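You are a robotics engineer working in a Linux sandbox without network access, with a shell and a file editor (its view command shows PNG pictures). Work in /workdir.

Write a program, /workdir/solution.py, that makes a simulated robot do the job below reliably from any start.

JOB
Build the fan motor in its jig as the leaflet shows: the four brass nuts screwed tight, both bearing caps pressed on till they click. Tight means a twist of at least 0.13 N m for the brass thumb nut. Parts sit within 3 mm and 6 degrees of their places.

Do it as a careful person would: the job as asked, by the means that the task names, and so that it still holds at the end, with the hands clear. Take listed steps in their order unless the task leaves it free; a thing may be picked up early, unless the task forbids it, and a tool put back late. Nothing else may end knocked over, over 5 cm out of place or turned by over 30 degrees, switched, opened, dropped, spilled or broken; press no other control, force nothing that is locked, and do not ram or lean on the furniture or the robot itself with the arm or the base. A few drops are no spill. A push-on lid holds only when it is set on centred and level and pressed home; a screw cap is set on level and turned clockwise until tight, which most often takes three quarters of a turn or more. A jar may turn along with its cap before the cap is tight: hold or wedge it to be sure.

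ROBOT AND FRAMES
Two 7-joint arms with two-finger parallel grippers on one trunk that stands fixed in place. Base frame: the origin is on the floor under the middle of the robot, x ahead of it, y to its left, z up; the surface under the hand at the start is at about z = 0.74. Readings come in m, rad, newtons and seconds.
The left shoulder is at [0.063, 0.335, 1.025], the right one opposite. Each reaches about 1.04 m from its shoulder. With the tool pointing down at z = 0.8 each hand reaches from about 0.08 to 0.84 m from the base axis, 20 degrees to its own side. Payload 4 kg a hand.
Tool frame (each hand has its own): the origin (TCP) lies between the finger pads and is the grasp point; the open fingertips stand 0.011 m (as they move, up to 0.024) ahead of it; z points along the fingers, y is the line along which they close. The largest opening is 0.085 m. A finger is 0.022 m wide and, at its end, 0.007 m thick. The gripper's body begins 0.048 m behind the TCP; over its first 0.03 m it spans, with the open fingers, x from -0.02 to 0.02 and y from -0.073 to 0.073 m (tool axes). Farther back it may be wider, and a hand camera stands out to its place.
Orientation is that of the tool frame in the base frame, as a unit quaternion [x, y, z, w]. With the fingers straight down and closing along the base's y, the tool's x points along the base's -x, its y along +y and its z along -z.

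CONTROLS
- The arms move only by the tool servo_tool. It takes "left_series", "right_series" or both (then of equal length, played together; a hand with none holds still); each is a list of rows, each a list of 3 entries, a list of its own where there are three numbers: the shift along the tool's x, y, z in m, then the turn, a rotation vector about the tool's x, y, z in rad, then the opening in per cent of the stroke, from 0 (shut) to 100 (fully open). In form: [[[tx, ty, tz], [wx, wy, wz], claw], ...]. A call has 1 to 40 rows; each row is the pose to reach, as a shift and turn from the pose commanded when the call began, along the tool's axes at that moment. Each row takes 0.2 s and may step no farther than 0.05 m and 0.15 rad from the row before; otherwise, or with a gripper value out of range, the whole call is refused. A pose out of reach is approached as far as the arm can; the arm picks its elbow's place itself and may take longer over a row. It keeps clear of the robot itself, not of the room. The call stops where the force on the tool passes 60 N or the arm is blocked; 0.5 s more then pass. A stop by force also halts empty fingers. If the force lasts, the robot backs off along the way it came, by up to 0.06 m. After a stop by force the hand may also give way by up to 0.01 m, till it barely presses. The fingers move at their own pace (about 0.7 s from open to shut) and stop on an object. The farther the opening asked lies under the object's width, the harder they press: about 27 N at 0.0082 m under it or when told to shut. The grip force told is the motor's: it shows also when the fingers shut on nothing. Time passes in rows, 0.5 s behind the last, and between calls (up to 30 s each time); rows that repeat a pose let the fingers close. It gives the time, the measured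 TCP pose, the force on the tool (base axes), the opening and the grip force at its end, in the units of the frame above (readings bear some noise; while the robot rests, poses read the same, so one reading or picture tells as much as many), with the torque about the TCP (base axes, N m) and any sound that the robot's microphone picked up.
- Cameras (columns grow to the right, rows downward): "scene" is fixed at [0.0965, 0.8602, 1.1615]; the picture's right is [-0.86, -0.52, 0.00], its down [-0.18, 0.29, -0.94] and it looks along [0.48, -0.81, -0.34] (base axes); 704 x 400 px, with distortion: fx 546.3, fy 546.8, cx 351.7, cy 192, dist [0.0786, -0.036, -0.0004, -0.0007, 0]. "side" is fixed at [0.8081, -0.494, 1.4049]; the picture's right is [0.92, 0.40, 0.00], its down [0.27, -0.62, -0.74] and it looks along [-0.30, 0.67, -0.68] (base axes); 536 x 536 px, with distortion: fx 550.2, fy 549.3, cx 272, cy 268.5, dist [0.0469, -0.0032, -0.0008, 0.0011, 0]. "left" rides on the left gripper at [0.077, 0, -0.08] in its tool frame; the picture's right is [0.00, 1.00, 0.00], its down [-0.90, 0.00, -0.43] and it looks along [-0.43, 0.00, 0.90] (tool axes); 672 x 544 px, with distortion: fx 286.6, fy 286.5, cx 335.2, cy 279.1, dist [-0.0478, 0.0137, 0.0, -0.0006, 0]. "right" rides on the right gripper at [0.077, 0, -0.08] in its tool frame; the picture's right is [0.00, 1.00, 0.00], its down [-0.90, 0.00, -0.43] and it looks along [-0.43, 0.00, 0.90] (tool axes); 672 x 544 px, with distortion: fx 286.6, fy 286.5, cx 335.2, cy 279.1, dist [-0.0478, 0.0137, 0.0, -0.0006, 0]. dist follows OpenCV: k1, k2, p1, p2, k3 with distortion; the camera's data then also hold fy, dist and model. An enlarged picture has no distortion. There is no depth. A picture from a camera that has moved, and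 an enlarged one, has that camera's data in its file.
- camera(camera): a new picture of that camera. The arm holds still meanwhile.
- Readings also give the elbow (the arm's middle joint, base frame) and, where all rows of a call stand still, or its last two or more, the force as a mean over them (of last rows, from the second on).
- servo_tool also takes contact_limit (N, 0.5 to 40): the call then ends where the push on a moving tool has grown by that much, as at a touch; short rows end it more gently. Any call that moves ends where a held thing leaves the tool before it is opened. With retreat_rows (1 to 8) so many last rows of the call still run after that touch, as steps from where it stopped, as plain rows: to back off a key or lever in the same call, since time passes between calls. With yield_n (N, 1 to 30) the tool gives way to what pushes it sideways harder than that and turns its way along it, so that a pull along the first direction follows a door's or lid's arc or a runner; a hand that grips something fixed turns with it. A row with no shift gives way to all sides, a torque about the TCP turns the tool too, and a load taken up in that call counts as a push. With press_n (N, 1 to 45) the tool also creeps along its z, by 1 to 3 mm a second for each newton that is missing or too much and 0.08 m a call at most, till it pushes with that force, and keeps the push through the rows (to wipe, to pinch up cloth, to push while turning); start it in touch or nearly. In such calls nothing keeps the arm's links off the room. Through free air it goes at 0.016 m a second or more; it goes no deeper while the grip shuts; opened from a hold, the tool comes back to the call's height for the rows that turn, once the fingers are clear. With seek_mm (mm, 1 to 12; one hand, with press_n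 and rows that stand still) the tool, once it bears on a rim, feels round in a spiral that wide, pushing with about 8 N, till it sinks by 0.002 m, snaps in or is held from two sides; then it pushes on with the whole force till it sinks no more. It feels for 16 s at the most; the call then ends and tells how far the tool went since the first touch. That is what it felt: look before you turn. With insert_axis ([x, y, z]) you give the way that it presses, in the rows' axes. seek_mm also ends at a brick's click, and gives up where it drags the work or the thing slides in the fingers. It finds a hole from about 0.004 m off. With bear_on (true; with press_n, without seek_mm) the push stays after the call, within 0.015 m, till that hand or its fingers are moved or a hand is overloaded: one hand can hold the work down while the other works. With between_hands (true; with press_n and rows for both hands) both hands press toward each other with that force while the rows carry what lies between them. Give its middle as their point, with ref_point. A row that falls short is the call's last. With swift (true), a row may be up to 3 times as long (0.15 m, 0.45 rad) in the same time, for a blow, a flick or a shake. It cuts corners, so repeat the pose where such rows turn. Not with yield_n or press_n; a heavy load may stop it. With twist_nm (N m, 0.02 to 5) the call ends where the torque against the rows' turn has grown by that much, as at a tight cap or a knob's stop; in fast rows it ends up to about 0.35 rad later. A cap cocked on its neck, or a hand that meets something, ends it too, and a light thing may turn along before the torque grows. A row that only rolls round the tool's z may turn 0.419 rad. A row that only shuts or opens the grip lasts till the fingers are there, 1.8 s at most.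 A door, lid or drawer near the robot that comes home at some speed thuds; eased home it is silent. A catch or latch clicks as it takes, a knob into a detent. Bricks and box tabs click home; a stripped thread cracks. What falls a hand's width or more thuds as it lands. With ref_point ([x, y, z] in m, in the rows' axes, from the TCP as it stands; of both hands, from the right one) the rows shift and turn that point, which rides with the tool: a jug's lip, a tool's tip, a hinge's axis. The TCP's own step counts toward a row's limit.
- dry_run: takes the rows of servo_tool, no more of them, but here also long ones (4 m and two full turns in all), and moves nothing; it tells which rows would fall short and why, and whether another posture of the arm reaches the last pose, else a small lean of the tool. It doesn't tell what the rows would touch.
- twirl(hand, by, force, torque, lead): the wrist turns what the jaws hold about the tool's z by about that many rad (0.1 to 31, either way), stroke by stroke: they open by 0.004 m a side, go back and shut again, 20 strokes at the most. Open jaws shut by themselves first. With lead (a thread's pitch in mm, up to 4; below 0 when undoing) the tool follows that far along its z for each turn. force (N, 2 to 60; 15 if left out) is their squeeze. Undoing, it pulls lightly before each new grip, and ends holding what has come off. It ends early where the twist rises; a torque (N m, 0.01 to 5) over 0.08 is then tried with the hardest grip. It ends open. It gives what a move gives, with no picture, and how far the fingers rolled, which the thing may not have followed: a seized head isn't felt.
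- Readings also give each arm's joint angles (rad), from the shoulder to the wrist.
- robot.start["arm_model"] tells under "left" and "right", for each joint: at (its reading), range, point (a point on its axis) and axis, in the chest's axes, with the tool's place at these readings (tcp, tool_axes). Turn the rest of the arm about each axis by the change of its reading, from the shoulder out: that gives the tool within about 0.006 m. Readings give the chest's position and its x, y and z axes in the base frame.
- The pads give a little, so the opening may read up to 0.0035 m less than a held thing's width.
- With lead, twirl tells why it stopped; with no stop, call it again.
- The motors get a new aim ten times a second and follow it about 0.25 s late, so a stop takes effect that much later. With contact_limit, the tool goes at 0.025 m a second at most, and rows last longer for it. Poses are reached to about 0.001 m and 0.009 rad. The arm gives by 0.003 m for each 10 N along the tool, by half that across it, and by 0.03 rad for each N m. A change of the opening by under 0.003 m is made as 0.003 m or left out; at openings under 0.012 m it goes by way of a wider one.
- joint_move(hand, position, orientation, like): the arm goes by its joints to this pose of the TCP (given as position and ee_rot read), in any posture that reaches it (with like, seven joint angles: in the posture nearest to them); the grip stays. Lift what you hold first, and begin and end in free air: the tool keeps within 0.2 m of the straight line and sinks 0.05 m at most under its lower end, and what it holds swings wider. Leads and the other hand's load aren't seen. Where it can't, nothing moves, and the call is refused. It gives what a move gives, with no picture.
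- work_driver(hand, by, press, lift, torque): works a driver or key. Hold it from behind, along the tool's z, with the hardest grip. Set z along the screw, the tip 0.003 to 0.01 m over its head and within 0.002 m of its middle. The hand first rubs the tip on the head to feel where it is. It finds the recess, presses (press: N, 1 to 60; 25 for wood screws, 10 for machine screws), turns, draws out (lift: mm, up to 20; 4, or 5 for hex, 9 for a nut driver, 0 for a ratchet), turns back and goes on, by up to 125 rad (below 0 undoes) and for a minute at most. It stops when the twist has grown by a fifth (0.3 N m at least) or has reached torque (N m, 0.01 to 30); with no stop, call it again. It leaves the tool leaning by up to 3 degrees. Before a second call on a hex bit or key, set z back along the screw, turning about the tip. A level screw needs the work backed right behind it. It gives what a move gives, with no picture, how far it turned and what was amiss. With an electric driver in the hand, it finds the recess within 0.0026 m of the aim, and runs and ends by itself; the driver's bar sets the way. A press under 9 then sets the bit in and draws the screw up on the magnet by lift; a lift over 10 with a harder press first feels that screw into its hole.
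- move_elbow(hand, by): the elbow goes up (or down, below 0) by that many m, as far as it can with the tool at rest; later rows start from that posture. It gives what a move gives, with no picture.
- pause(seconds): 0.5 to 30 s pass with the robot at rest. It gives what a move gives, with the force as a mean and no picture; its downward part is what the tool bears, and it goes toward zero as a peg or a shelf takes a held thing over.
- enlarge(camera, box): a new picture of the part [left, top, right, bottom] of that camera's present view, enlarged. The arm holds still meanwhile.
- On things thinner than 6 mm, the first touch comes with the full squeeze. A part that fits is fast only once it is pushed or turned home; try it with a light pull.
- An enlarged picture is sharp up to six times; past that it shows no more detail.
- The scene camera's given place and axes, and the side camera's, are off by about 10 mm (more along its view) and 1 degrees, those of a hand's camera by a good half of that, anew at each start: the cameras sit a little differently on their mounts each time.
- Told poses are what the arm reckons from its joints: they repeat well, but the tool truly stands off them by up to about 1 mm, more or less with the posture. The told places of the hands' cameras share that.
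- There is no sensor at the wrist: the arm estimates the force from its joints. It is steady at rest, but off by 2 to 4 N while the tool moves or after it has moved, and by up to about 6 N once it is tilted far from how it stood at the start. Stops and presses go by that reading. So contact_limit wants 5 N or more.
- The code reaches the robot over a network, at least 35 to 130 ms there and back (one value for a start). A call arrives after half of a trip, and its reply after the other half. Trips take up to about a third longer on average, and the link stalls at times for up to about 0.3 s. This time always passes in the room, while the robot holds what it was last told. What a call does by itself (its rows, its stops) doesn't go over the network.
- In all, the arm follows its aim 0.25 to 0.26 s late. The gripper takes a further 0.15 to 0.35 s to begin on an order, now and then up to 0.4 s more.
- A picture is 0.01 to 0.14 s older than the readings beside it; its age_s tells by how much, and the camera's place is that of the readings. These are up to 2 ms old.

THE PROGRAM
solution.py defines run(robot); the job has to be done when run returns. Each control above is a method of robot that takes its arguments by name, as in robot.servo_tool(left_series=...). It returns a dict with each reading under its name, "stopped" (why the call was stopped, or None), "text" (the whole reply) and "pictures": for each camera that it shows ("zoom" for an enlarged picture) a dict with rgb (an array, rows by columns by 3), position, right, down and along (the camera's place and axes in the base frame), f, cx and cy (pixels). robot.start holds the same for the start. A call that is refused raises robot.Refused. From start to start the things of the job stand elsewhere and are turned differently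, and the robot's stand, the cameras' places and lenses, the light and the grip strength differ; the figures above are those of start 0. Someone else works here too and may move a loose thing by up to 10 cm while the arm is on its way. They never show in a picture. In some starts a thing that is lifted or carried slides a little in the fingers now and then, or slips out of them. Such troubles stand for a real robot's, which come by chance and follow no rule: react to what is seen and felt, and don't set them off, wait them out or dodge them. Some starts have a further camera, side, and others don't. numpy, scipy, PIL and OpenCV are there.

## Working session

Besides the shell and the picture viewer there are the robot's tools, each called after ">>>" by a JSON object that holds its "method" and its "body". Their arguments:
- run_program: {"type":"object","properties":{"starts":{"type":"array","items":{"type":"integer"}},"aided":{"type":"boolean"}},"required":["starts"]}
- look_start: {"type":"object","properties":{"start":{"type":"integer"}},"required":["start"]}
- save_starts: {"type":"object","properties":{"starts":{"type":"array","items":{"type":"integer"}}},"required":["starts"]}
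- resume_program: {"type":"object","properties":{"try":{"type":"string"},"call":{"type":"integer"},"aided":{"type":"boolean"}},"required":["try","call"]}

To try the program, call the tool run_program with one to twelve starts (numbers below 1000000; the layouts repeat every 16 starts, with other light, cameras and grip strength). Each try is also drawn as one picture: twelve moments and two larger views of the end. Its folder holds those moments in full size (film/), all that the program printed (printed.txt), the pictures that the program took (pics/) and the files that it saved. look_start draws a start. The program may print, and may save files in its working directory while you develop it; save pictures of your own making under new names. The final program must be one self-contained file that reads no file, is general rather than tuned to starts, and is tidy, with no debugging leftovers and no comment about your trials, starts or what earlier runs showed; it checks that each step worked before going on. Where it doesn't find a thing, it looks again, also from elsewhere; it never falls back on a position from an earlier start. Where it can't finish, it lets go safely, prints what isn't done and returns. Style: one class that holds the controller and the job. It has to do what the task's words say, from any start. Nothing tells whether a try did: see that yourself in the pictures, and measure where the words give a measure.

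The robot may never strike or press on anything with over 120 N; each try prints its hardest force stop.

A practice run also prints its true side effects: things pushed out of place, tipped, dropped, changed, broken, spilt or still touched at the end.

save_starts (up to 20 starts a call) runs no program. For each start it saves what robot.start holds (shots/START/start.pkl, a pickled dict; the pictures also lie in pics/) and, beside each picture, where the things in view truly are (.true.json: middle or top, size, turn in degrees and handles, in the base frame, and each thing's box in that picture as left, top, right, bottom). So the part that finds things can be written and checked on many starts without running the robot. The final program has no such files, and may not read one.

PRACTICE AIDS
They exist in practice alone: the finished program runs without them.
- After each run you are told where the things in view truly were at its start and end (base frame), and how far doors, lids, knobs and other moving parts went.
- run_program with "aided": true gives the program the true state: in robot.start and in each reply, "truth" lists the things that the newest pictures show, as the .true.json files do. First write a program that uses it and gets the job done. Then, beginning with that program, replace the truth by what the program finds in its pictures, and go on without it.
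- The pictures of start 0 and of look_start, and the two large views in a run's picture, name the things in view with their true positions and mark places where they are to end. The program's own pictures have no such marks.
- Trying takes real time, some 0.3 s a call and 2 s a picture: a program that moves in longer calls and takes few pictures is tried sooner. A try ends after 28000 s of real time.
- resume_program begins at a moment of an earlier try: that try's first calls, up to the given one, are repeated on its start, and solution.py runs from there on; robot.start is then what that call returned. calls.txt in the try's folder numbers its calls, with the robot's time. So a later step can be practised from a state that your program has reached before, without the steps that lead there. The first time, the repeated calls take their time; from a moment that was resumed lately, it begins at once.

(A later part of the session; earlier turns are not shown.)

```bash
cd /workdir; cat src/20_vision.py src/30_setup.py
```

```text
    # ------------------------------------------------------------------ pictures

    @staticmethod
    def camera_pose(picture):
        axes = np.array([picture["right"], picture["down"], picture["along"]]).T
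        return frame(1e3 * np.array(picture["position"]), Rotation.from_matrix(axes).as_rotvec())

    def enlarge(self, hand, box):
        reply = self.robot.enlarge(camera=hand, box=[int(round(edge)) for edge in box])
        return self.make_view(hand, reply["pictures"]["zoom"])

    def make_view(self, hand, picture):
        arm = self.arms[hand]
        told = shifted(self.camera_pose(picture), -arm.bias)
        rgb = np.asarray(picture["rgb"], np.float32)
        return Record(hand=hand, rgb=rgb, told=told, pose=told @ arm.correction,
                      tool=told @ inv(arm.mount), read=self.tool(hand), width=self.width(hand),
                      f=picture["f"], centre=np.array([picture["cx"], picture["cy"]]),
                      slopes=self.slopes(rgb))

    def shoot(self, hand, points, margin):
        """An enlarged picture that just holds the points, with a margin round them."""
        arm = self.arms[hand]
        size = np.array(arm.lens["rgb"].shape[1::-1], float)
        local = apply(inv(self.tool(hand) @ arm.mount @ arm.correction), np.atleast_2d(points))
        depth = np.maximum(local[:, 2:], 20)
        rays = np.vstack([local[:, :2] - margin, local[:, :2] + margin]) / np.vstack([depth] * 2)
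        bend = 1 + arm.lens["dist"][0] * np.minimum((rays ** 2).sum(1, keepdims=True), 1)
        pixels = np.clip(arm.lens["f"] * rays * bend + [arm.lens["cx"], arm.lens["cy"]], 0, size)
        half = size / 2 * np.clip((np.ptp(pixels, axis=0) / size).max(), 1 / 6, 1)
        middle = np.clip((pixels.min(0) + pixels.max(0)) / 2, half, size - half)
        return self.enlarge(hand, np.r_[middle - half, middle + half])

    @staticmethod
    def project(view, points):
        local = (points - view.pose[:3, 3]) @ view.pose[:3, :3]
        return view.f * local[..., :2] / np.maximum(local[..., 2:], 1) + view.centre

    @staticmethod
    def on_plane(view, pixels, z):
        rays = (np.asarray(pixels, float) - view.centre) / view.f
        rays = np.concatenate([rays, np.ones_like(rays[..., :1])], -1) @ view.pose[:3, :3].T
        return view.pose[:3, 3] + rays * (z - view.pose[2, 3]) / np.minimum(rays[..., 2:], -0.2)

    @staticmethod
    def slopes(rgb):
        smooth = cv2.GaussianBlur(rgb, (0, 0), 0.7)
        return cv2.Scharr(smooth, -1, 1, 0) / 32, cv2.Scharr(smooth, -1, 0, 1) / 32

    @staticmethod
    def edge_field(slopes):
        """Each pixel's edge direction as a doubled angle, weighted by a saturating contrast."""
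        gx, gy = slopes
        xx, yy, xy = (gx * gx).sum(2), (gy * gy).sum(2), (gx * gy).sum(2)
        contrast = np.sqrt(xx + yy) + 1e-3
        return np.dstack([xx - yy, 2 * xy]) / (contrast * (contrast + 8))[..., None]

    # ------------------------------------------------------------------ edge models

    @staticmethod
    def surface(kind, points):
        """The height of a shape's upper surface over points of its own frame."""
        radii, heights = np.array(PROFILES[kind], float).T
        radius = np.hypot(points[..., 0], points[..., 1])
        round_part = kind not in SQUARE and kind != "jig"
        z = np.interp(radius, radii + 1e-6 * np.arange(len(radii)), heights, left=-np.inf,
                      right=-np.inf if round_part else heights[-1])
        if kind == "stator":
            z = z + 2 * np.sqrt(np.maximum(25 - (radius - 27.5) ** 2, 0))
        half = JIG_HALF if kind == "jig" else HALF_SIDE
        return np.where((np.abs(points[..., :2]) <= half).all(-1), z, -np.inf)

    @staticmethod
    def outline(kind, eye):
        """All edges of a shape, with the flanks of its cylinders as seen from `eye`."""
        def turned(profile, centre=(0, 0)):
            found = [arc(radius, z, centre) for radius, z in profile if radius > 0]
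            offset = eye[:2] - centre
            for (radius, top), (below, foot) in zip(profile, profile[1:]):
                if radius == below and top > foot and norm(offset) > 1.5 * radius:
                    for side in (-1, 1):
                        a = np.arctan2(*offset[::-1]) + side * np.arccos(radius / norm(offset))
                        xy = centre + radius * np.array([np.cos(a), np.sin(a)])
                        found.append(line([*xy, foot], [*xy, top], max(1.5, (top - foot) / 25)))
            return found

        profile = PROFILES[kind]
        edges, top = turned(profile), profile[-1][1]
        if kind == "shaft":
            del edges[2]
        elif kind == "jig":
            x, y = JIG_HALF
            edges += [arc(3.85, screw[2], screw[:2]) for screw in JIG_SCREWS] * 2
            edges += repeated([line((x, 8 - y, top), (x, y - 8, top), 4),
                               line((8 - x, y, top), (x - 8, y, top), 4)], 2)
            edges += repeated([line((d, -16, 27), (d, 16, 27)) for d in (40.5, 50.5)], 4)
        elif kind in SQUARE:
            edges += repeated([line((HALF_SIDE, -32, top), (HALF_SIDE, 32, top), 2),
                               line((HALF_SIDE, 32, top), (32, HALF_SIDE, top), 2)], 4)
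            if kind == "studded bell":
                for stud in STUDS:
                    edges += [arc(1.6, 80, stud)] + turned([(2.4, 70), (2.4, 33)], stud)[2:]
            else:
                edges += [arc(3, top, stud) for stud in STUDS] * 2
            if kind != "stator":
                floor = 4 if kind == "studded bell" else top
                edges += repeated([arc(r, floor, start=-0.17, span=0.34) for r in (22.5, 27.5)], 8)
        return np.vstack(edges)

    def visible_edges(self, view, kind, pose, screens=()):
        """The shape's edges that neither itself, the fingers nor the `screens` hide."""
        eye = view.pose[:3, 3]
        edges = self.outline(kind, apply(inv(pose), eye))
        points = apply(pose, edges[:, :3])
        pixels = self.project(view, points)
        seen = ((pixels > 3) & (pixels < np.array(view.rgb.shape[1::-1]) - 4)).all(1)
        rays = points[:, None] + unit(eye - points)[:, None] * np.geomspace(0.3, 110, 30)[:, None]
        for other, place in [(kind, pose), *screens]:
            if (kind, other) == ("shaft", "rotor"):
                continue
            local = apply(inv(place), rays)
            seen &= ~((local[..., 2] > 0)
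                      & (local[..., 2] < self.surface(other, local) - 0.02)).any(1)
        local, eye = apply(inv(view.tool), points), apply(inv(view.tool), eye)
        for x in (11.5, 0, -11.5):
            share = (eye[0] - x) / np.maximum(eye[0] - local[:, :1], 1e-3)
            _, y, z = (eye + share * (local - eye)).T
            seen &= ~((share[:, 0] < 1) & (z < self.fingertip(view.width) + 0.5)
                      & (abs(abs(y) - view.width / 2 - 8) < 8))
        return edges[seen]

    @staticmethod
    def fingertip(opening):
        """How far the fingertips stand ahead of the TCP; they swing on links."""
        return np.sqrt(57.0 ** 2 - (opening / 2 - 5) ** 2) - 32.6

    def edge_pixels(self, view, pose, edges):
        pixels = self.project(view, apply(pose, edges[:, :3]))
        along = unit(self.project(view, apply(pose, edges[:, :3] + 0.1 * edges[:, 3:])) - pixels)
        return pixels, np.c_[-along[:, 1], along[:, 0]]

    @staticmethod
    def scale(view, point):
        """Pixels per millimetre at a point."""
        return view.f / max((point - view.pose[:3, 3]) @ view.pose[:3, 2], 20)

    def search(self, view, kind, guesses, span, screens=()):
        """The best match among the guessed poses, each shifted level by up to `span`."""
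        scale = self.scale(view, guesses[0][:3, 3])
        step = max(span / 20, 1.2 / scale)
        field = cv2.GaussianBlur(self.edge_field(view.slopes), (0, 0), 0.5 * step * scale)
        ticks = step * np.arange(-int(span / step), int(span / step) + 1)
        shifts = np.stack(np.meshgrid(ticks, ticks, [0.0]), -1).reshape(-1, 1, 3)
        best, found = -np.inf, guesses[0]
        for guess in guesses:
            edges = self.visible_edges(view, kind, guess, screens)
            edges = edges[::len(edges) // 300 + 1]
            if len(edges) < 12:
                continue
            nx, ny = self.edge_pixels(view, guess, edges)[1].T
            met = sample(field, self.project(view, apply(guess, edges[:, :3]) + shifts))
            scores = (met[..., 0] * (nx * nx - ny * ny) + met[..., 1] * 2 * nx * ny).mean(1)
            if scores.max() > best:
                best, found = scores.max(), shifted(guess, shifts[scores.argmax(), 0])
        return found

    def match(self, view, pixels, normals, reach):
        """For each model edge: the offset to the picture's edge beside it, and a weight."""
        ticks = np.arange(-2 * np.ceil(reach) - 1, 2 * np.ceil(reach) + 2) / 2
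        places = pixels[:, None] + ticks[:, None] * normals[:, None]
        gx, gy = (sample(slope, places) for slope in view.slopes)
        nx, ny = normals[:, None, :1], normals[:, None, 1:]
        across, along = norm(gx * nx + gy * ny, axis=2), norm(gx * ny - gy * nx, axis=2)
        across = ndimage.gaussian_filter1d(across, 0.8, axis=1, mode="nearest")
        before, here, after = across[:, :-2], across[:, 1:-1], across[:, 2:]
        peak = (here >= before) & (here > after) & (here > 1.5) & (here > 1.5 * along[:, 1:-1])
        merit = peak * here / (here + 8)
        pick = np.arange(len(pixels)), (merit / (1 + (1.5 * ticks[1:-1] / reach) ** 2)).argmax(1)
        nudge = 0.25 * (after - before)[pick] / np.maximum((2 * here - before - after)[pick], 1e-6)
        return ticks[1:-1][pick[1]] + np.clip(nudge, -0.5, 0.5), merit[pick]

    def refine(self, views, kind, pose, slack, screens=()):
        """Fits the pose to the edges in the views; gives it with the share of edges found.

        `slack` says how far the pose may be off: in level place, height, tilt and yaw.
        """
        level, height, tilt, yaw = slack
        round_part = kind not in SQUARE and kind != "jig"
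        spread = np.array([level, level, height, tilt, tilt, 0 if round_part else yaw]) + 1e-7
        pivot = apply(pose, (0, 0, max(z for _, z in PROFILES[kind]) / 2))
        start, change, support = pose, np.zeros(6), 0.0
        for reach in (5, 3.5, 2.5, 2, 1.5, 1.5):
            matrix, vector, found = np.diag(spread ** -2), -change / spread ** 2, []
            for view in views:
                edges = self.visible_edges(view, kind, pose, screens)
                if len(edges) < 12:
                    return pose, 0.0
                pixels, normals = self.edge_pixels(view, pose, edges)
                offset, weight = self.match(view, pixels, normals, reach)
                found.append((weight > 0) & (abs(offset) < 1.2))
                points = apply(pose, edges[:, :3])
                motions = [*np.eye(3), *(np.cross(axis, points - pivot) for axis in np.eye(3))]
                slope = np.array([((self.project(view, points + 1e-3 * motion) - pixels)
                                   * normals).sum(1) * 1e3 for motion in motions])
                weight = 0.3 * weight / (1 + (2.5 * offset / reach) ** 2)
                matrix = matrix + (slope * weight) @ slope.T
                vector = vector + (slope * weight) @ offset
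            change = change + np.linalg.solve(matrix, vector)
            pose = frame(pivot + change[:3], change[3:]) @ frame(-pivot) @ start
            support = np.concatenate(found).mean()
        return pose, support

    # ------------------------------------------------------------------ jig and calibration

    def plan_view(self, view, z, cell):
        """The view redrawn on the level plane at height z, with each cell's place."""
        height, width = view.rgb.shape[:2]
        corners = self.on_plane(view, [[0, 0], [width, 0], [0, height], [width, height]], z)
        low = np.maximum(corners.min(0)[:2], view.pose[:2, 3] - 450)
        high = np.minimum(corners.max(0)[:2], view.pose[:2, 3] + 450)
        x, y = np.meshgrid(*(np.arange(a, b, cell) for a, b in zip(low, high)))
        places = np.dstack([x, y, np.full_like(x, z)])
        blur = max(0.4 * cell * self.scale(view, corners.mean(0)), 0.1)
        return sample(cv2.GaussianBlur(view.rgb, (0, 0), blur), self.project(view, places)), places

    @staticmethod
    def correlate(field, edges, cell):
        """How well level edges match a plan view's edge field, for each place of their origin."""
        half = int(np.abs(edges[:, :2]).max() / cell) + 2
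        columns, rows = np.rint(edges[:, :2] / cell).astype(int).T + half
        tx, ty = edges[:, 3], edges[:, 4]
        score = 0
        for channel, weights in enumerate((ty * ty - tx * tx, -2 * tx * ty)):
            kernel = np.zeros((2 * half + 1, 2 * half + 1), np.float32)
            np.add.at(kernel, (rows, columns), weights / len(edges))
            score = score + cv2.filter2D(field[..., channel], -1, kernel,
                                         borderType=cv2.BORDER_CONSTANT)
        return score

    @staticmethod
    def peaks(score, apart, count):
        cells = np.argwhere((score == ndimage.maximum_filter(score, apart)) & (score > 0))
        return [tuple(cell) for cell in cells[np.argsort(-score[tuple(cells.T)])[:count]]]

    def spot_jig(self, view, bench):
        """The jig's pose in a wide view, with the share of its edges found."""
        rgb, places = self.plan_view(view, bench + 16, 2.0)
        red, green, blue = np.moveaxis(rgb, 2, 0)
        brown = ((red > 1.12 * green) & (green < 1.7 * blue + 10)).astype(np.float32)
        mat = (green > 1.05 * red).astype(np.float32)
        score = (cv2.blur(brown, (55, 55)) - 0.5).clip(0) * cv2.blur(mat, (95, 95))
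        fits = [(None, 0.0)]
        for cell in self.peaks(score, 50, 3):
            guesses = [upright(self.on_plane(view, self.project(view, places[cell]), z + 16)
                               - 16 * UP, yaw)
                       for yaw in np.radians(np.arange(-90, 90, 3)) for z in (bench - 6, bench + 6)]
            pose = self.search(view, "jig", guesses, 30)
            fits.append(self.refine([view], "jig", pose, (10, 15, 0.01, 0.1)))
        return max(fits, key=lambda fit: fit[1])

    def reconcile(self, hand, views):
        """Takes out the small offset between the camera's told places and the tool's readings."""
        arm = self.arms[hand]
        axes = np.vstack([np.c_[view.read[:3, :3], np.eye(3)] for view in views])
        levers = np.concatenate([(view.told - view.read)[:3, 3] for view in views])
        fit = np.linalg.solve(axes.T @ axes + np.diag([0, 0, 0, 0.05, 0.05, 0.05]), axes.T @ levers)
        turns = Rotation.from_matrix([(inv(view.read) @ view.told)[:3, :3] for view in views])
        arm.mount, arm.bias = frame(fit[:3], turns.mean().as_rotvec()), arm.bias + fit[3:]
        for view in views:
            view.told = shifted(view.told, -fit[3:])
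        self.note("mount", hand, fit)  # DEV

    def calibrate(self, hand, views):
        """Finds how the hand's camera truly sits, from views of the jig at different angles."""
        self.reconcile(hand, views)
        arm, seen = self.arms[hand], []
        marks = np.vstack([JIG_SCREWS, (0, 0, 16)])
        for view in views:
            ray = unit(self.jig[:3, 3] - view.pose[:3, 3])
            guesses = [shifted(self.jig, depth * ray) @ frame(turn=yaw * UP)
                       for depth in range(-20, 21, 4) for yaw in (-0.025, 0, 0.025)]
            pose = self.search(view, "jig", guesses, 28)
            for _ in range(2):
                pose, support = self.refine([view], "jig", pose, (10, 10, 0.03, 0.05))
            if support > 0.6:
                seen.append((view, self.project(view, apply(pose, marks))))
        if len(seen) < 4:
            return False

        def misfit(x):
            jig = upright(x[6:9], x[9])
            errors = [x[:3] / 30, x[3:6] / 0.05]
            for view, pixels in seen:
                view.pose = view.told @ frame(x[:3], x[3:6])
                errors.append((self.project(view, apply(jig, marks)) - pixels).ravel())
            return np.concatenate(errors)

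        fit = least_squares(misfit, np.r_[np.zeros(6), self.jig[:3, 3], yaw_of(self.jig)],
                            x_scale="jac", loss="soft_l1")
        arm.correction, arm.jig = frame(fit.x[:3], fit.x[3:6]), upright(fit.x[6:9], fit.x[9])
        self.note("calib", hand, len(seen), fit.x[:3], 1e3 * fit.x[3:6], fit.x[6:9], 1e3 * fit.x[9], fit.fun.std())  # DEV
        return fit.fun.std() < 1.5

    def vantage(self, hand, point, heading, lean, height, slant):
        """A pose `height` over the point from which the camera sees it `slant` off the vertical.

        Where that is out of reach, the nearest pose toward the shoulder.
        """
        pose = tool_frame(point + height * UP, heading, lean)
        eye = (pose @ self.arms[hand].mount)[:3, 3] - point
        wanted = eye[2] * np.tan(slant) * np.array([np.cos(heading), np.sin(heading)])
        pose = self.within_reach(hand, shifted(pose, np.r_[wanted - eye[:2], 0]))
        if lean > -0.3 and (self.bend(hand, pose) < 0.35 or self.stretch(hand, pose) < 300):
            return self.vantage(hand, point, heading, lean - 0.05, height, slant + 0.04)
        return pose

    def within_reach(self, hand, pose):
        inward = unit((self.arms[hand].shoulder - apply(pose, (0, 0, -WRIST))) * [1, 1, 0])
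        for _ in range(150):
            if self.stretch(hand, pose) < REACH:
                break
            pose = shifted(pose, 3 * inward)
        return pose

    def rest_pose(self, hand):
        side = HANDS[hand]
        return tool_frame((490, side * 520, self.bench + 280), side * 0.4)

    def move_both(self, goals):
        self.play({hand: self.pace(self.sweep(hand, goal), 45) + [goal]
                   for hand, goal in goals.items()})

    def find_jig(self):
        for x, y in ((560, 200), (680, 200), (440, 200), (560, 350)):
            self.move_both({hand: tool_frame((x, side * y, self.bench + 300), 0, 0.3)
                            for hand, side in HANDS.items()})
            fits = [self.spot_jig(self.enlarge(hand, (0, 0, 672, 544)), self.bench)
                    for hand in HANDS]
            pose, support = max(fits, key=lambda fit: fit[1])
            if support > 0.7:
                self.jig = upright(pose[:3, 3], yaw_of(pose))
                return
        raise RuntimeError("the jig was not found")

    def calibrate_hands(self):
        angles = ((0, 0.7, -0.5), (-0.7, 0.3, 0.05), (-1.6, 0, 0.1), (0, 0, 0.3), (1.6, 0, 0.35),
                  (0.7, 0.35, -0.3))
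        for hand, other in (("left", "right"), ("right", "left")):
            middle, views = self.jig[:3, 3] + 16 * UP, []
            outward = self.bearing_from_shoulder(hand, middle)
            for height in (165, 190):
                for twist, lean, slant in angles:
                    goal = self.vantage(hand, middle, outward + twist, lean, height, slant)
                    if not views:
                        self.move_both({other: self.rest_pose(other)})
                    self.move(hand, *self.sweep(hand, goal), hold=1)
                    views.append(self.shoot(hand, apply(self.jig, JIG_SCREWS), 20))
                if self.calibrate(hand, views):
                    break
            else:
                raise RuntimeError(f"the {hand} camera could not be calibrated")
            self.jig = self.arms[hand].jig
        self.bench = np.mean([arm.jig[2, 3] for arm in self.arms.values()])

    def scan(self, shift=(0, 0)):
        """Enlarged pictures of the bench all round the jig, taken by both hands."""
        views = []
        for ahead in (-130, 130):
            goals = {}
            for hand, side in HANDS.items():
                spot = np.r_[self.jig[:2, 3] + shift + (ahead, side * 200), self.bench]
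                goals[hand] = self.vantage(hand, spot, 0, 0.35, 300, 0.1)
            self.move_both(goals)
            views += [self.enlarge(hand, (left, 100, left + 300, 343))
                      for hand in HANDS for left in (60, 312)]
        return views
```

```bash
cd /workdir; cat src/40_find.py src/50_plan.py
```

```text
    # ------------------------------------------------------------------ finding the parts

    @staticmethod
    def is_mat(rgb):
        red, green, blue = np.moveaxis(rgb, -1, 0)
        return (green > 1.04 * red + 1) & (green > 0.98 * blue) & (blue > 0.7 * red)

    def colour(self, view, kind, pose):
        """Hue, saturation and brightness of a part's top, with the light's cast taken out."""
        z, radii = LOOKS[kind][:2]
        radius = {"studded bell": 35, "front bell": 33, "rotor": 13}.get(kind, np.mean(radii))
        pixels = self.project(view, apply(pose, arc(radius, z)[:, :3]))
        rgb = np.median(sample(view.rgb, pixels), axis=0) / self.arms[view.hand].mat * MAT_TINT
        hue, saturation, value = cv2.cvtColor(np.float32([[rgb]]), cv2.COLOR_RGB2HSV)[0, 0]
        return wrap(hue, 360), saturation, value

    def colour_fits(self, view, kind, pose):
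        return all(low <= value <= high
                   for value, (low, high) in zip(self.colour(view, kind, pose), LOOKS[kind][2:]))

    def detect(self, view, kinds):
        """Every place in the view where a part of these kinds seems to stand on the bench."""
        cell, level = 0.6, self.bench + 10
        rgb, places = self.plan_view(view, level, cell)
        field, sightings = self.edge_field(self.slopes(rgb)), []
        screens = [(thing.kind, thing.pose) for thing in self.motor()
                   if thing.kind in SQUARE + ("jig",)]
        for kind in kinds:
            z, radii = LOOKS[kind][:2]
            growth = (view.pose[2, 3] - level) / (view.pose[2, 3] - self.bench - z)
            score = self.correlate(field, np.vstack([arc(growth * r, 0) for r in radii]), cell)
            for peak in self.peaks(score, 21, 4 if kind in LARGE else 10):
                top = self.on_plane(view, self.project(view, places[peak]), self.bench + z)
                pose = upright(top - z * UP)
                if score[peak] < 0.2 or not self.colour_fits(view, kind, pose):
                    continue
                if kind in SQUARE:
                    turns = [pose @ frame(turn=a * UP) for a in np.arange(0, QUARTER, 0.06)]
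                    pose = self.search(view, kind, turns, 3)
                pose, support = self.refine([view], kind, pose, (2, 0.5, 0, 0.05), screens)
                rim = self.project(view, apply(pose, arc(radii[-1], z)[:, :3]))
                shown = (sample(np.ones(view.rgb.shape[:2], np.float32), rim) == 1).mean()
                if support > 0.6 and shown > 0.7:
                    sightings.append(Record(kind=kind, pose=pose, view=view,
                                            merit=support * score[peak]))
        return sightings

    def register(self, views):
        """Brings the list of loose parts up to date with what the views show."""
        kinds = sorted({step.kind for step in STEPS[self.done:]})
        sightings = [seen for view in views for seen in self.detect(view, kinds)]
        parts = []
        for seen in sorted(sightings, key=lambda seen: (seen.kind not in LARGE, -seen.merit)):
            self.note("  seen", seen.kind, seen.pose[:2, 3], seen.merit)  # DEV
            parts.append(Record(kind=seen.kind, pose=seen.pose, merit=seen.merit))
        parts, self.loose = parts + self.loose, []
        for part in parts:
            if all(norm(part.pose[:2, 3] - other.pose[:2, 3]) > self.radius(other.kind) + 5
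                   for other in self.loose + self.motor()):
                self.loose.append(part)

    @staticmethod
    def radius(kind):
        if kind == "jig":
            return JIG_HALF[0]
        return HALF_SIDE if kind in SQUARE else PROFILES[kind][-1][0]

    @staticmethod
    def height(kind):
        return {"studded bell": 80, "stator": 36}.get(kind, max(z for _, z in PROFILES[kind]))

    def map_scenery(self, views):
        """Takes whatever is neither mat nor part for an obstacle; the leaflet leans away."""
        cell = 4.0
        x, y = np.meshgrid(np.arange(-340, 400, cell), np.arange(-560, 560, cell))
        places = np.dstack([x, y, 0 * x]) + (*self.jig[:2, 3], self.bench)
        free, taken = np.zeros((2,) + x.shape, bool)
        for view in views:
            mat = self.is_mat(cv2.GaussianBlur(view.rgb, (0, 0), 1.5)).astype(np.float32)
            other = 1 - mat
            for thing in self.motor() + self.loose:
                points = self.hull(thing.kind)
                pixels = self.project(view, apply(thing.pose, np.r_[points, points * [1, 1, 0]]))
                shape = cv2.convexHull(pixels.clip(-5e3, 5e3).astype(np.int32))
                cv2.fillConvexPoly(other, shape, 0)
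            free |= sample(mat, self.project(view, places)) > 0.5
            taken |= sample(other, self.project(view, places)) > 0.5
        taken = ndimage.binary_opening(taken & ~free, np.ones((3, 3)))
        slope = 1.75 * cell * ndimage.distance_transform_edt(~free)
        self.mat = places[free][::3]
        places[..., 2] += np.where(x > 100, slope.clip(0, 260), np.minimum(4 * slope, 48))
        self.scenery = places[taken]

    def survey(self, shift=(0, 0)):
        views = self.scan(shift)
        for hand, arm in self.arms.items():
            pixels = np.vstack([view.rgb[::4, ::4] for view in views if view.hand == hand])
            arm.mat = np.median(pixels[self.is_mat(pixels)], axis=0)
        self.register(views)
        self.map_scenery(views)

    # ------------------------------------------------------------------ room to move

    def seat(self, step, turn=0.0):
        """The pose of a step's part in the motor, which has a little play in the jig."""
        return self.jig @ self.stack @ upright(step.place, turn)

    def motor(self, built=None):
        """The jig and the parts that are fitted so far."""
        return [Record(kind="jig", pose=self.jig)] + [
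            Record(kind=step.kind, pose=self.seat(step)) for step in STEPS[:built or self.done]]

    def hull(self, kind):
        """Points on the top and the edges of a shape."""
        ticks = np.arange(-68, 69, 4.0)
        grid = np.stack(np.meshgrid(ticks, ticks), -1).reshape(-1, 2)
        top = np.c_[grid, self.surface(kind, grid)]
        return np.vstack([top[top[:, 2] > 0], self.outline(kind, np.array([1e3, 0, 0]))[::2, :3]])

    def obstacles(self, but=None, built=None):
        """Points on all that stands about; the loose rotor tips easily and gets a wider berth."""
        clouds = [self.scenery]
        for thing in self.motor(built) + self.loose:
            points = self.hull(thing.kind)
            if thing.kind == "rotor" and any(thing is part for part in self.loose):
                points += 4 * unit(points * [1, 1, 0])
            if thing is not but:
                clouds.append(apply(thing.pose, points))
        return np.vstack(clouds)

    def clearances(self, points, pose, opening, hollow=True):
        """How far the points keep from each section of the hand, from the pads to the camera."""
        pad, tip = opening / 2, self.fingertip(opening)
        back, front, inner, outer, end = np.array([
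            (-11, 11, pad, pad + 7.3, tip), (-8, 8, pad, pad + 13.3, tip - 6),
            (-19.5, 19.5, pad, pad + 13, tip - 36), (-14, 14, pad, pad + 30, tip - 40),
            (-14, 14, 15, min(pad + 43, 74), tip - 55), (-14, 14, 0, min(pad + 56, 74), -48),
            (-38, 38, 0, 38, -85), (-55, 98, 0, 16, -80)]).T[..., None]
        x, y, z = apply(inv(pose), points[norm(points[:, :2] - pose[:2, 3], axis=1) < 125]).T
        gaps = [back - x, x - front, hollow * inner - abs(y), abs(y) - outer, z - end]
        return np.maximum.reduce(gaps).min(axis=1, initial=50)

    def grip(self, kind, lean):
        """The tool's pose in the frame of a part that it takes with this lean."""
        width, height = GRIPS[kind]
        offset = min(25 * np.tan(lean), 12 if kind in SQUARE else 6)
        crossing = (height + (11 - offset) * np.sin(lean)) * UP
        return tool_frame(crossing, 0, lean) @ frame((offset, 0, -self.fingertip(width)))

    def stance(self, hand, kind, pose, grip, points, gap, rise):
        """The best way round to hold a part at this pose, with a cost for crowding."""
        middle = apply(pose, (0, 0, min(self.height(kind), 50)))
        points = points[(norm(points[:, :2] - middle[:2], axis=1) < 140)
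                        & (points[:, 2] > pose[2, 3] + GRIPS[kind][1] - 0.5)]
        best = Record(cost=np.inf)
        for turn in np.arange(0, 6.28, QUARTER if kind in SQUARE else QUARTER / 8):
            turned = upright(pose[:3, 3], yaw_of(pose) + turn)
            tool = turned @ grip
            if not (self.reaches(hand, tool) and self.reaches(hand, shifted(tool, rise * UP))):
                continue
            room = self.clearances(points, tool, min(GRIPS[kind][0] + 2 * gap, 85))
            ray = unit((tool @ self.arms[hand].mount)[:3, 3] + 25 * UP - middle)
            along = (points - middle) @ ray
            hidden = ((along > 25) & (norm(np.cross(points - middle, ray), axis=1) < 9)).any()
            cost = ((np.maximum(7 - room, 0) ** 2).sum() / 16 + 20 * (room.min() < 0) + 2 * hidden
                    + 0.2 * self.twist(hand, tool) ** 2)
            if cost < best.cost:
                best = Record(cost=cost, pose=turned, tool=tool, hidden=hidden, room=room.min())
        return best

    def plan(self, part, goal, rise, built=None):
        """Chooses the hand and the grip with which to bring a loose part to the goal."""
        points, best = self.obstacles(part, built), Record(cost=np.inf, part=part)
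        for lean in (0, 0.05, 0.1, 0.15, 0.21, 0.28, 0.36, 0.45, 0.55, 0.65):
            for hand in HANDS:
                if 20 * lean >= best.cost:
                    return best
                grip = self.grip(part.kind, lean)
                pick = self.stance(hand, part.kind, part.pose, grip, points, GAP, 50)
                place = self.stance(hand, part.kind, goal, grip, points, 2, rise)
                cost = 20 * lean + pick.cost + place.cost
                if cost < best.cost:
                    best = Record(cost=cost, part=part, hand=hand, lean=lean, grip=grip,
                                  pick=pick, place=place)
        return best

    def travel(self, hand, goal, opening=None):
        """Takes the hand to the goal, or as low over it as is clear, passing over all things.

        The fingers go to a new opening only once they have risen clear.
        """
        arm, points, margin = self.arms[hand], self.obstacles(), 15
        widths = {self.width(hand), opening or self.width(hand)}

        def room(pose):
            gap = min(self.clearances(points, pose, width, hollow=False).min() for width in widths)
            if self.held:
                offsets = points - (pose @ self.held.pose)[:3, 3]
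                size = self.radius(self.held.kind) * (1.31 if self.held.kind in SQUARE else 1)
                gap = min(gap, np.maximum(norm(offsets[:, :2], axis=1) - size, -offsets[:, 2]).min())
            return gap

        way, floor = self.sweep(hand, goal), []
        for pose in way:
            z = min(arm.aim[2, 3], goal[2, 3])
            while (gap := room(at_height(pose, z))) < margin:
                z += max(margin - gap, 4)
            floor.append(z)
        along = np.array([norm(pose[:2, 3] - goal[:2, 3]) for pose in way])
        crest = np.minimum(np.maximum.accumulate(floor), np.maximum.accumulate(floor[::-1])[::-1])
        crest = (crest - abs(along - along[:, None])).max(axis=1)
        path = [self.within_reach(hand, at_height(pose, max(z, pose[2, 3])))
                for pose, z in zip(way + [goal], [*crest, floor[-1]])]
        if floor[0] > arm.aim[2, 3] + 1:
            self.move(hand, self.within_reach(hand, at_height(arm.aim, floor[0])), step=30)
        arm.opening = opening or arm.opening
        if self.move(hand, *path, step=30 if self.held else 40, hold=1)["stopped"]:
            raise RuntimeError(f"the {hand} hand was stopped on its way")
```

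```bash
cd /workdir; cat src/60_handle.py src/70_fit.py
```

```text
    # ------------------------------------------------------------------ close looks

    def span(self, kind, pose):
        """Points that frame a shape in a picture."""
        size, top = self.radius(kind), self.height(kind)
        return apply(pose, [(*size * corner, z) for corner in CORNERS for z in (0, top)])

    def coarser(self, view, factor):
        rgb = cv2.resize(view.rgb, None, fx=factor, fy=factor, interpolation=cv2.INTER_AREA)
        return Record(**{**vars(view), "rgb": rgb, "slopes": self.slopes(rgb), "f": view.f * factor,
                         "centre": (view.centre + 0.5) * factor - 0.5})

    def locate(self, view, kind, guesses, span, slack=(2, 0.5, 0, 0.03), screens=None):
        """Finds a shape near the guessed poses, allowing for what hides it."""
        if screens is None:
            screens = [(thing.kind, thing.pose) for thing in self.motor()
                       if norm((thing.pose - guesses[0])[:3, 3]) > 4 or thing.kind != kind]
            if self.held:
                screens.append((self.held.kind, view.tool @ self.held.pose))
        if kind == "nut":   # its knurl has to blur into a plain rim
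            view = self.coarser(view, min(1.5 / self.scale(view, guesses[0][:3, 3]), 1))
        pose = self.search(view, kind, guesses, span, screens)
        pose, support = self.refine([view], kind, pose, slack, screens)
        self.note("  locate", kind, pose[:3, 3] - guesses[0][:3, 3], 1e3 * wrap(yaw_of(pose) - yaw_of(guesses[0])), support)  # DEV
        return pose, support

    def housing(self):
        """The uppermost of the square parts in the jig, or the empty jig."""
        return [thing for thing in self.motor() if thing.kind in SQUARE + ("jig",)][-1]

    def sight_motor(self, view):
        """Brings the motor's place in the jig, and that of its shaft's end, up to date."""
        housing = self.housing()
        turns = [housing.pose @ frame(turn=a * UP) for a in (0, -0.02, 0.02, -0.04, 0.04, -0.06)]
        pose, support = self.locate(view, housing.kind, turns, 4)
        if support < 0.4:
            return False
        self.stack = at_height(inv(self.jig) @ pose, 0)
        if any(thing.kind == "rotor" for thing in self.motor()):
            upright_end = self.jig @ self.stack @ frame(SHAFT_END * UP)
            pose, support = self.locate(view, "shaft", [upright_end], 4, (2, 0.1, 0, 0))
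            if support > 0.55:
                self.sway = (pose - upright_end)[:3, 3] * [1, 1, 0]
        return True

    def gauge(self, view, play):
        """Measures how the held part sits in the fingers; gives how far it has slid down.

        For a small part a slide looks much like a level shift, so only shifts up to `play` count
        as such.
        """
        held = self.held
        guess, squash = view.tool @ held.pose, np.eye(4)
        if held.kind == "felt ring":
            squeeze = max(1 - (view.width + 0.4) / GRIPS[held.kind][0], 0)
            squash = np.diag([1 + 0.5 * squeeze, 1 - squeeze, 1, 1])
        slides = sorted(np.arange(-6, 15, 1.5), key=abs)
        tilt = {"rotor": 0.006}.get(held.kind, 0.02 * (held.kind in SQUARE))
        pose, support = self.locate(view, held.kind, [shifted(guess, -d * UP) @ squash for d in slides],
                                    1.3, (2, 1.5, tilt, 0.05), screens=())
        if support < 0.45:
            raise RuntimeError(f"the {held.kind} does not sit right in the fingers")
        pose = pose @ inv(squash)
        shift = (pose - guess)[:3, 3]
        if held.kind not in LARGE:
            ray, ahead = apply(pose, 0.8 * self.height(held.kind) * UP) - view.pose[:3, 3], guess[:3, 0]
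            shift = shift - ray * shift[2] / ray[2]
            if abs(shift @ ahead) > play:
                shift = shift - ray * (shift @ ahead) / (ray @ ahead)
            pose = shifted(guess, shift)
        self.note("  gauge", held.kind, (inv(guess) @ pose)[:3, 3], 1e3 * Rotation.from_matrix((inv(guess) @ pose)[:3, :3]).as_rotvec(), support)  # DEV
        held.pose = inv(view.tool) @ pose
        return -shift[2]

    # ------------------------------------------------------------------ taking and putting down

    def engage(self, hand):
        """Makes this the working hand, with its elbow up and the other one out of the way."""
        if self.hand != hand:
            other, = set(HANDS) - {hand}
            self.travel(other, self.rest_pose(other))
        self.hand, self.jig = hand, self.arms[hand].jig
        if abs(self.reading[f"{hand}_joint angles"][4]) > 0.5:
            self.travel(hand, self.arms[hand].aim)
            self.command("move_elbow", hand=hand, by=0.3)
            self.arms[hand].aim = self.tool(hand)

    def pick(self, plan):
        hand, kind = plan.hand, plan.part.kind
        arm, (width, height) = self.arms[hand], GRIPS[kind]
        self.note("PICK", kind, hand, plan.lean, plan.cost, plan.part.pose[:3, 3], plan.pick.room)  # DEV
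        self.engage(hand)
        hover = shifted(plan.pick.tool, (self.height(kind) - height + 20) * UP)
        above = self.vantage(hand, plan.pick.pose[:3, 3], yaw_of(hover), plan.lean, 130, 0.1)
        guess = at_height(plan.pick.pose, plan.pick.pose[2, 3] - self.bench + self.jig[2, 3])
        for lookout in (hover, above):
            self.travel(hand, lookout, opening=width + 2 * GAP)
            pose, support = self.locate(self.shoot(hand, self.span(kind, guess), 20), kind, [guess], 8)
            if support > 0.5:
                break
        if support > 0.5 and lookout is above:
            self.travel(hand, hover)
        self.loose = [other for other in self.loose if other is not plan.part]
        if support <= 0.5:
            raise RuntimeError(f"the {kind} is no longer where it was seen")
        tool = pose @ plan.grip
        self.move(hand, self.within_reach(hand, at_height(tool, arm.aim[2, 3])))
        self.move(hand, tool, step=5, contact_limit=TOUCH)
        if norm((self.tool(hand) - tool)[:3, 3]) > 3:
            raise RuntimeError(f"the fingers did not get round the {kind}")
        self.set_grip(hand, FELT_FIRM if kind == "felt ring" else 0)
        self.note("  gripped", kind, self.width(hand), self.reading[f"{hand}_grasp_force"])  # DEV
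        if kind != "felt ring" and abs(self.width(hand) + 0.4 - width) > 1.2:
            raise RuntimeError(f"the fingers missed the {kind}")
        grip = inv(shifted(plan.grip, (self.tool(hand) - tool)[2, 3] * UP))
        self.held = Record(kind=kind, pose=grip, width=self.width(hand))
        self.move(hand, shifted(arm.aim, 12 * UP), step=6, hold=1)
        if self.gauge(self.shoot(hand, self.span(kind, self.tool(hand) @ grip), 20), 1.6) > 2.5:
            raise RuntimeError(f"the {kind} slid in the fingers as it was lifted")

    def carry(self, *poses, **options):
        """Moves the held part through these poses; gives its height over the last one."""
        self.move(self.hand, *(pose @ inv(self.held.pose) for pose in poses), **options)
        return (self.tool(self.hand) @ self.held.pose - poses[-1])[2, 3]

    def release(self):
        self.held = None
        self.set_grip(self.hand, self.width(self.hand) + 6)
        self.move(self.hand, shifted(self.arms[self.hand].aim, 16 * UP), step=6, hold=1)

    def free_spot(self, kind):
        """A pose on the bare mat, with room round it, that both hands reach easily."""
        room = cKDTree(self.obstacles()[:, :2]).query(self.mat[:, :2])[0]
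        cost = (norm(self.mat[:, :2] - (500, 0), axis=1)
                + 20 * np.maximum(1.3 * self.radius(kind) + 32 - room, 0)
                + 20 * np.maximum(120 - norm(self.mat - self.jig[:3, 3], axis=1), 0))
        return upright(self.mat[cost.argmin()])

    def set_down(self):
        hand, held, spot = self.hand, self.held, self.free_spot(self.held.kind)
        stance = self.stance(hand, held.kind, spot, inv(held.pose), self.obstacles(), GAP, 30)
        if stance.cost == np.inf:
            raise RuntimeError(f"there is no place to put the {held.kind} down")
        self.note("SET DOWN", held.kind, spot[:3, 3], stance.cost)  # DEV
        self.travel(hand, shifted(stance.pose, 15 * UP) @ inv(held.pose))
        self.carry(shifted(stance.pose, -0.7 * UP), step=3, contact_limit=TOUCH)
        self.release()
        self.loose.insert(0, Record(kind=held.kind, pose=stance.pose))

    # ------------------------------------------------------------------ fitting

    def line_up(self, step, turn):
        """Shows the held part and the motor in one picture; gives the part's place from it."""
        hand, held = self.hand, self.held
        over = self.seat(step, turn) @ frame((0, 0, step.entry - step.place[2] + 15))
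        for back in (self.radius(held.kind), self.radius(held.kind) + 25):
            self.travel(hand, over @ frame((-back, 0, 0)) @ inv(held.pose))
            housing = self.housing()
            view = self.shoot(hand, np.vstack([self.span(held.kind, self.tool(hand) @ held.pose),
                                               self.span(housing.kind, housing.pose)]), 3)
            self.gauge(view, 0.8)
            if self.sight_motor(view):
                return self.seat(step, turn)
        raise RuntimeError("the motor is not seen in its jig")

    def feel_round(self, centre):
        """Sinks the held part slowly in a widening spiral; tells whether it went in."""
        shares = np.linspace(0, 1, 30)
        poses = [centre @ frame((radius * np.cos(a), 0.7 * radius * np.sin(a), z),
                                0.012 * np.sin(1.6 * a) * UP)
                 for radius, a, z in zip(np.interp(shares, (0, 0.6, 1), (0.4, 1.3, 0.3)),
                                         26 * shares, 0.5 - 5 * shares)]
        return not self.play({self.hand: [pose @ inv(self.held.pose) for pose in poses]},
                             contact_limit=TOUCH)["stopped"]

    def insert(self, step, turn):
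        """Lowers the held part into its place, feeling for the way where it catches."""
        entry = step.entry - step.place[2]
        home = {"nut": 6.8, "blue cap": 5, "black cap": 5}.get(step.kind, 2.5)
        past = 1.0 if step.kind == "felt ring" else 4.0
        for offsets in (((0, 0), (0, 0)), ((0, 0), (1.2, 0), (-1.2, 0)), ((0, 1), (0, -1))):
            seat = self.line_up(step, turn)
            sway = self.sway * (step.kind != "nut")

            def way(height):
                return shifted(seat, height * UP + sway * np.clip((height - entry + 7) / 4, 0, 1))

            height = (self.arms[self.hand].aim @ self.held.pose - seat)[2, 3]
            self.carry(way(max(height, entry + 10)), step=14)
            height = self.carry(way(entry + 4), step=5, contact_limit=TOUCH)
            if step.kind == "felt ring":
                self.set_grip(self.hand, FELT_ROUND)
                self.note("  relaxed", self.width(self.hand), self.reading[f"{self.hand}_grasp_force"])  # DEV
            for offset in (*offsets, None):
                marks = [mark for mark in (entry - 3, entry - 7) if 0 < mark < height]
                height = self.carry(*map(way, [*marks, -past]), step=2.5, contact_limit=TOUCH) - past
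                self.note("  touch", (inv(seat) @ self.tool(self.hand) @ self.held.pose)[:3, 3], self.reading[f"{self.hand}_ft_force"])  # DEV
                if height < home:
                    return
                if offset:
                    self.carry(way(height + 1) @ frame((*offset, 0)))
                    ok = self.feel_round(way(height) @ frame((*offset, 0)))
                    self.note("  felt round", offset, ok)  # DEV
                    height -= 5
        raise RuntimeError(f"the {step.kind} does not go down into its place")

    def press_cap(self):
        """Presses the held cap on till it clicks, with the fingertips where it slides in them."""
        hand, arm = self.hand, self.arms[self.hand]
        if "snap" not in self.sounds:
            self.move(hand, shifted(arm.aim, -20 * UP), step=1.5, contact_limit=28)
        self.release()
        for force in (30, 40):
            if "snap" in self.sounds:
                break
            over = arm.aim
            self.set_grip(hand, 13)
            self.move(hand, shifted(over, -32 * UP), step=1.5, contact_limit=force)
            self.move(hand, over, step=6, hold=1)
        if "snap" not in self.sounds:
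            raise RuntimeError("the cap did not click")

    def screw_nut(self, step):
        """Runs the nut down in long, light strokes and has the wrist tighten it."""
        hand, arm = self.hand, self.arms[self.hand]
        middle = at_height(self.tool(hand) @ self.held.pose, self.seat(step)[2, 3] + 7.5)[:3, 3]
        outward = self.bearing_from_shoulder(hand, middle)
        for lean in np.arange(0, 0.3, 0.01):
            pose = tool_frame(middle, outward, lean) @ frame((0, 0, 2.5 - self.fingertip(18)))
            if self.reaches(hand, pose):
                break
        self.held = None
        self.set_grip(hand, 25)
        self.move(hand, *self.sweep(hand, pose))
        neutral = arm.roll_sense * self.reading[f"{hand}_joint angles"][6]
        self.note("  screw", lean, neutral, np.array(self.reading[f"{hand}_joint angles"]))  # DEV

        def roll(start, end):
            angles = np.linspace(start, end, int(abs(end - start) / 0.41) + 2)
            if self.play({hand: [pose @ frame(turn=a * UP) for a in angles]})["stopped"]:
                raise RuntimeError("the hand was stopped while it turned the nut")

        angle = 0.0
        for _ in range(round(NUT_TURNS * np.pi / STROKE)):
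            roll(angle, neutral - STROKE)
            self.set_grip(hand, 14)
            if self.width(hand) < 16:
                raise RuntimeError("the nut has left its stud")
            angle = neutral + STROKE
            roll(neutral - STROKE, angle)
            self.set_grip(hand, 25)
        roll(angle, 0.0)
        for count, torque in enumerate(TORQUES):
            self.command("twirl", hand=hand, by=1.5 * max(count - 1, 1), lead=PITCH, torque=torque)
            tight = "torque asked for" in (self.reading["stopped"] or "")
            arm.aim, arm.opening = self.tool(hand), self.width(hand)
            self.move(hand, *self.sweep(hand, pose))
            if tight and count:
                break
        self.move(hand, self.within_reach(hand, shifted(pose, 16 * UP)), step=6, hold=1)
        if not tight:
            raise RuntimeError("the nut did not come tight")

    def inspect(self, step):
        """Tells whether the step's part is seen down in its place, looking twice if need be."""
        hand, seat = self.hand, self.seat(step)
        for second in (False, True):
            if second:
                outward = self.bearing_from_shoulder(hand, seat[:3, 3])
                self.travel(hand, self.vantage(hand, seat[:3, 3], outward, 0.15, 70, 0.35))
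            housing = self.housing()
            view = self.shoot(hand, np.vstack([self.span(housing.kind, housing.pose)[4:],
                                               self.span(step.kind, seat)]), 5)
            if step.kind in SQUARE:
                pose, support = self.locate(view, step.kind, [seat], 4, (2, 3, 0.03, 0.05))
            else:
                self.sight_motor(view)
                seat = self.seat(step)
                heights = [shifted(seat, z * UP) for z in range(10)]
                pose, support = self.locate(view, step.kind, heights, 1, (0.5, 2, 0.02, 0))
            self.note("  inspect", step.kind, (pose - seat)[:3, 3], tilt_of(pose), support, np.array(self.colour(view, step.kind, pose)))  # DEV
            if support > 0.35 and (pose - seat)[2, 3] < 2.7 and tilt_of(pose) < 0.08:
                return True
        return False
```

```bash
cd /workdir; cat src/80_job.py src/90_run.py; cat dev/p4.py; cat dev/build.sh; cat dev/lg.sh; ls dev
```

```text
    # ------------------------------------------------------------------ the job

    def stock(self, kind):
        """The likeliest loose parts of this kind, as many as are still needed."""
        needed = sum(step.kind == kind for step in STEPS[self.done:])
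        return [part for part in self.loose if part.kind == kind][:needed]

    def take_stock(self):
        """Looks over the bench, from new places for as long as a part is missing."""
        for shift in ((0, 0), (-70, -70), (70, 70), (-70, 70), (70, -70)):
            self.survey(shift)
            kinds = {step.kind for step in STEPS[self.done:]}
            self.note("STOCK", [(part.kind, *np.rint(part.pose[:2, 3]).astype(int).tolist()) for part in self.loose])  # DEV
            if sum(len(self.stock(kind)) for kind in kinds) == len(STEPS) - self.done:
                return

    def clear_round_jig(self):
        """Moves aside the parts that the growing motor would put out of reach."""
        for part in [part for kind in GRIPS if kind not in LARGE for part in self.stock(kind)]:
            spot = self.free_spot(part.kind)
            plan = self.plan(part, spot, 40)
            if self.plan(part, spot, 40, built=len(STEPS)).cost > plan.cost + AWKWARD:
                self.pick(plan)
                self.set_down()

    def fetch(self, step):
        """Picks up the step's part, by way of a better spot where no single grip will do."""
        parts = self.stock(step.kind)
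        if not parts:
            raise RuntimeError(f"no {step.kind} was found")
        rise = max(step.entry, 90 if step.kind == "rotor" else 60) - step.place[2] + 20
        plan = min((self.plan(part, self.seat(step), rise) for part in parts),
                   key=lambda plan: plan.cost)
        if plan.cost > AWKWARD:
            relay = self.plan(plan.part, self.free_spot(step.kind), 40)
            if relay.cost + AWKWARD / 2 < plan.cost:
                self.pick(relay)
                self.set_down()
                plan = self.plan(self.loose[0], self.seat(step), rise)
        if plan.cost == np.inf:
            self.loose = [other for other in self.loose if other is not plan.part]
            raise RuntimeError(f"the {step.kind} is out of reach")
        self.pick(plan)
        return yaw_of(plan.place.pose) - yaw_of(self.seat(step))

    def fit(self, step):
        if self.done == 0:
            self.clear_round_jig()
        turn = self.fetch(step)
        self.sounds = ""
        self.insert(step, turn)
        if step.kind == "nut":
            self.screw_nut(step)
        elif "cap" in step.kind:
            self.press_cap()
        else:
            self.release()
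        if not self.inspect(step):
            self.note("NOT VERIFIED")  # DEV
            return  # DEV
            raise RuntimeError(f"the {step.kind} is not seen in its place")

    def withdraw(self):
        """Puts down what the working hand holds and takes it clear of the work."""
        hand = self.hand
        if self.held:
            self.set_down()
        elif hand:
            self.release()
        if hand:
            self.travel(hand, self.rest_pose(hand))
        self.hand = None

    def build(self):
        try:
            self.find_jig()
            self.calibrate_hands()
            self.take_stock()
            failures = 0
            while self.done < len(STEPS):
                try:
                    self.fit(STEPS[self.done])
                    self.done, failures = self.done + 1, 0
                except RuntimeError as trouble:
                    self.note("TROUBLE", trouble)  # DEV
                    failures += 1
                    if failures == ATTEMPTS:
                        raise
                    print(f"Trying again: {trouble}.")
                    self.withdraw()
                    self.take_stock()
            print("The fan motor is built.")
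        except (RuntimeError, self.robot.Refused) as trouble:
            self.note("GAVE UP", traceback.format_exc())  # DEV
            print(f"Stopped: {trouble}. Not fitted:",
                  ", ".join(step.kind for step in STEPS[self.done:]))
        self.withdraw()


def run(robot):
    FanMotorBuilder(robot).build()
def run(robot):
    robot=Spy(robot); b=robot.b=FanMotorBuilder(robot)
    try: b.build()
    except Exception: b.note("CRASH",traceback.format_exc())
    b.note("END",b.done)
#!/bin/bash
# build.sh probe.py : dev build with hooks ; build.sh final : clean build
cd /workdir
if [ "$1" = final ]; then cat src/*.py | grep -v '# DEV$' > solution.py; else cat src/[0-8]*.py dev/hooks.py $1 > solution.py; fi
python3 -m py_compile solution.py && wc -l solution.py
#!/bin/bash
# short log of a run
grep -v -e '  seen' -e STOCK -e '^  File' -e '^    [a-z~^]' /workdir/runs/$1/log.txt | sed -E "s/, 'stopped in row.*//; s/the force on the tool changed by as much.*/CONTACT/; s/; the commanded pose.*//; s/servo_tool \{'stopped': .stopped in//; s/the twist at the wrist rose to the torque asked for/TORQUE/; s/(\.[0-9][0-9])[0-9]{5,}/\1/g" | grep -v 'CONTACT$' | cut -c1-${2:-200}
a.png
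b.png
build.sh
cal0.py
e0.npy
ed.py
geo0.py
hooks.py
lay.py
layouts.py
leaf.png
leafL.png
leafR.png
lg.sh
lib0.py
m_left0.png
m_left1.png
m_right0.png
m_right1.png
mont.py
nut.py
off.py
p1.py
p2.py
p3.py
p4.py
pn.py
res.py
slips.py
t1.py
t10.py
t11.py
t12.py
t13.py
t14.py
t15.py
t2.py
t3.py
t4.py
t5.py
t6.py
t7.py
t8.py
t9.py
tr.py
```

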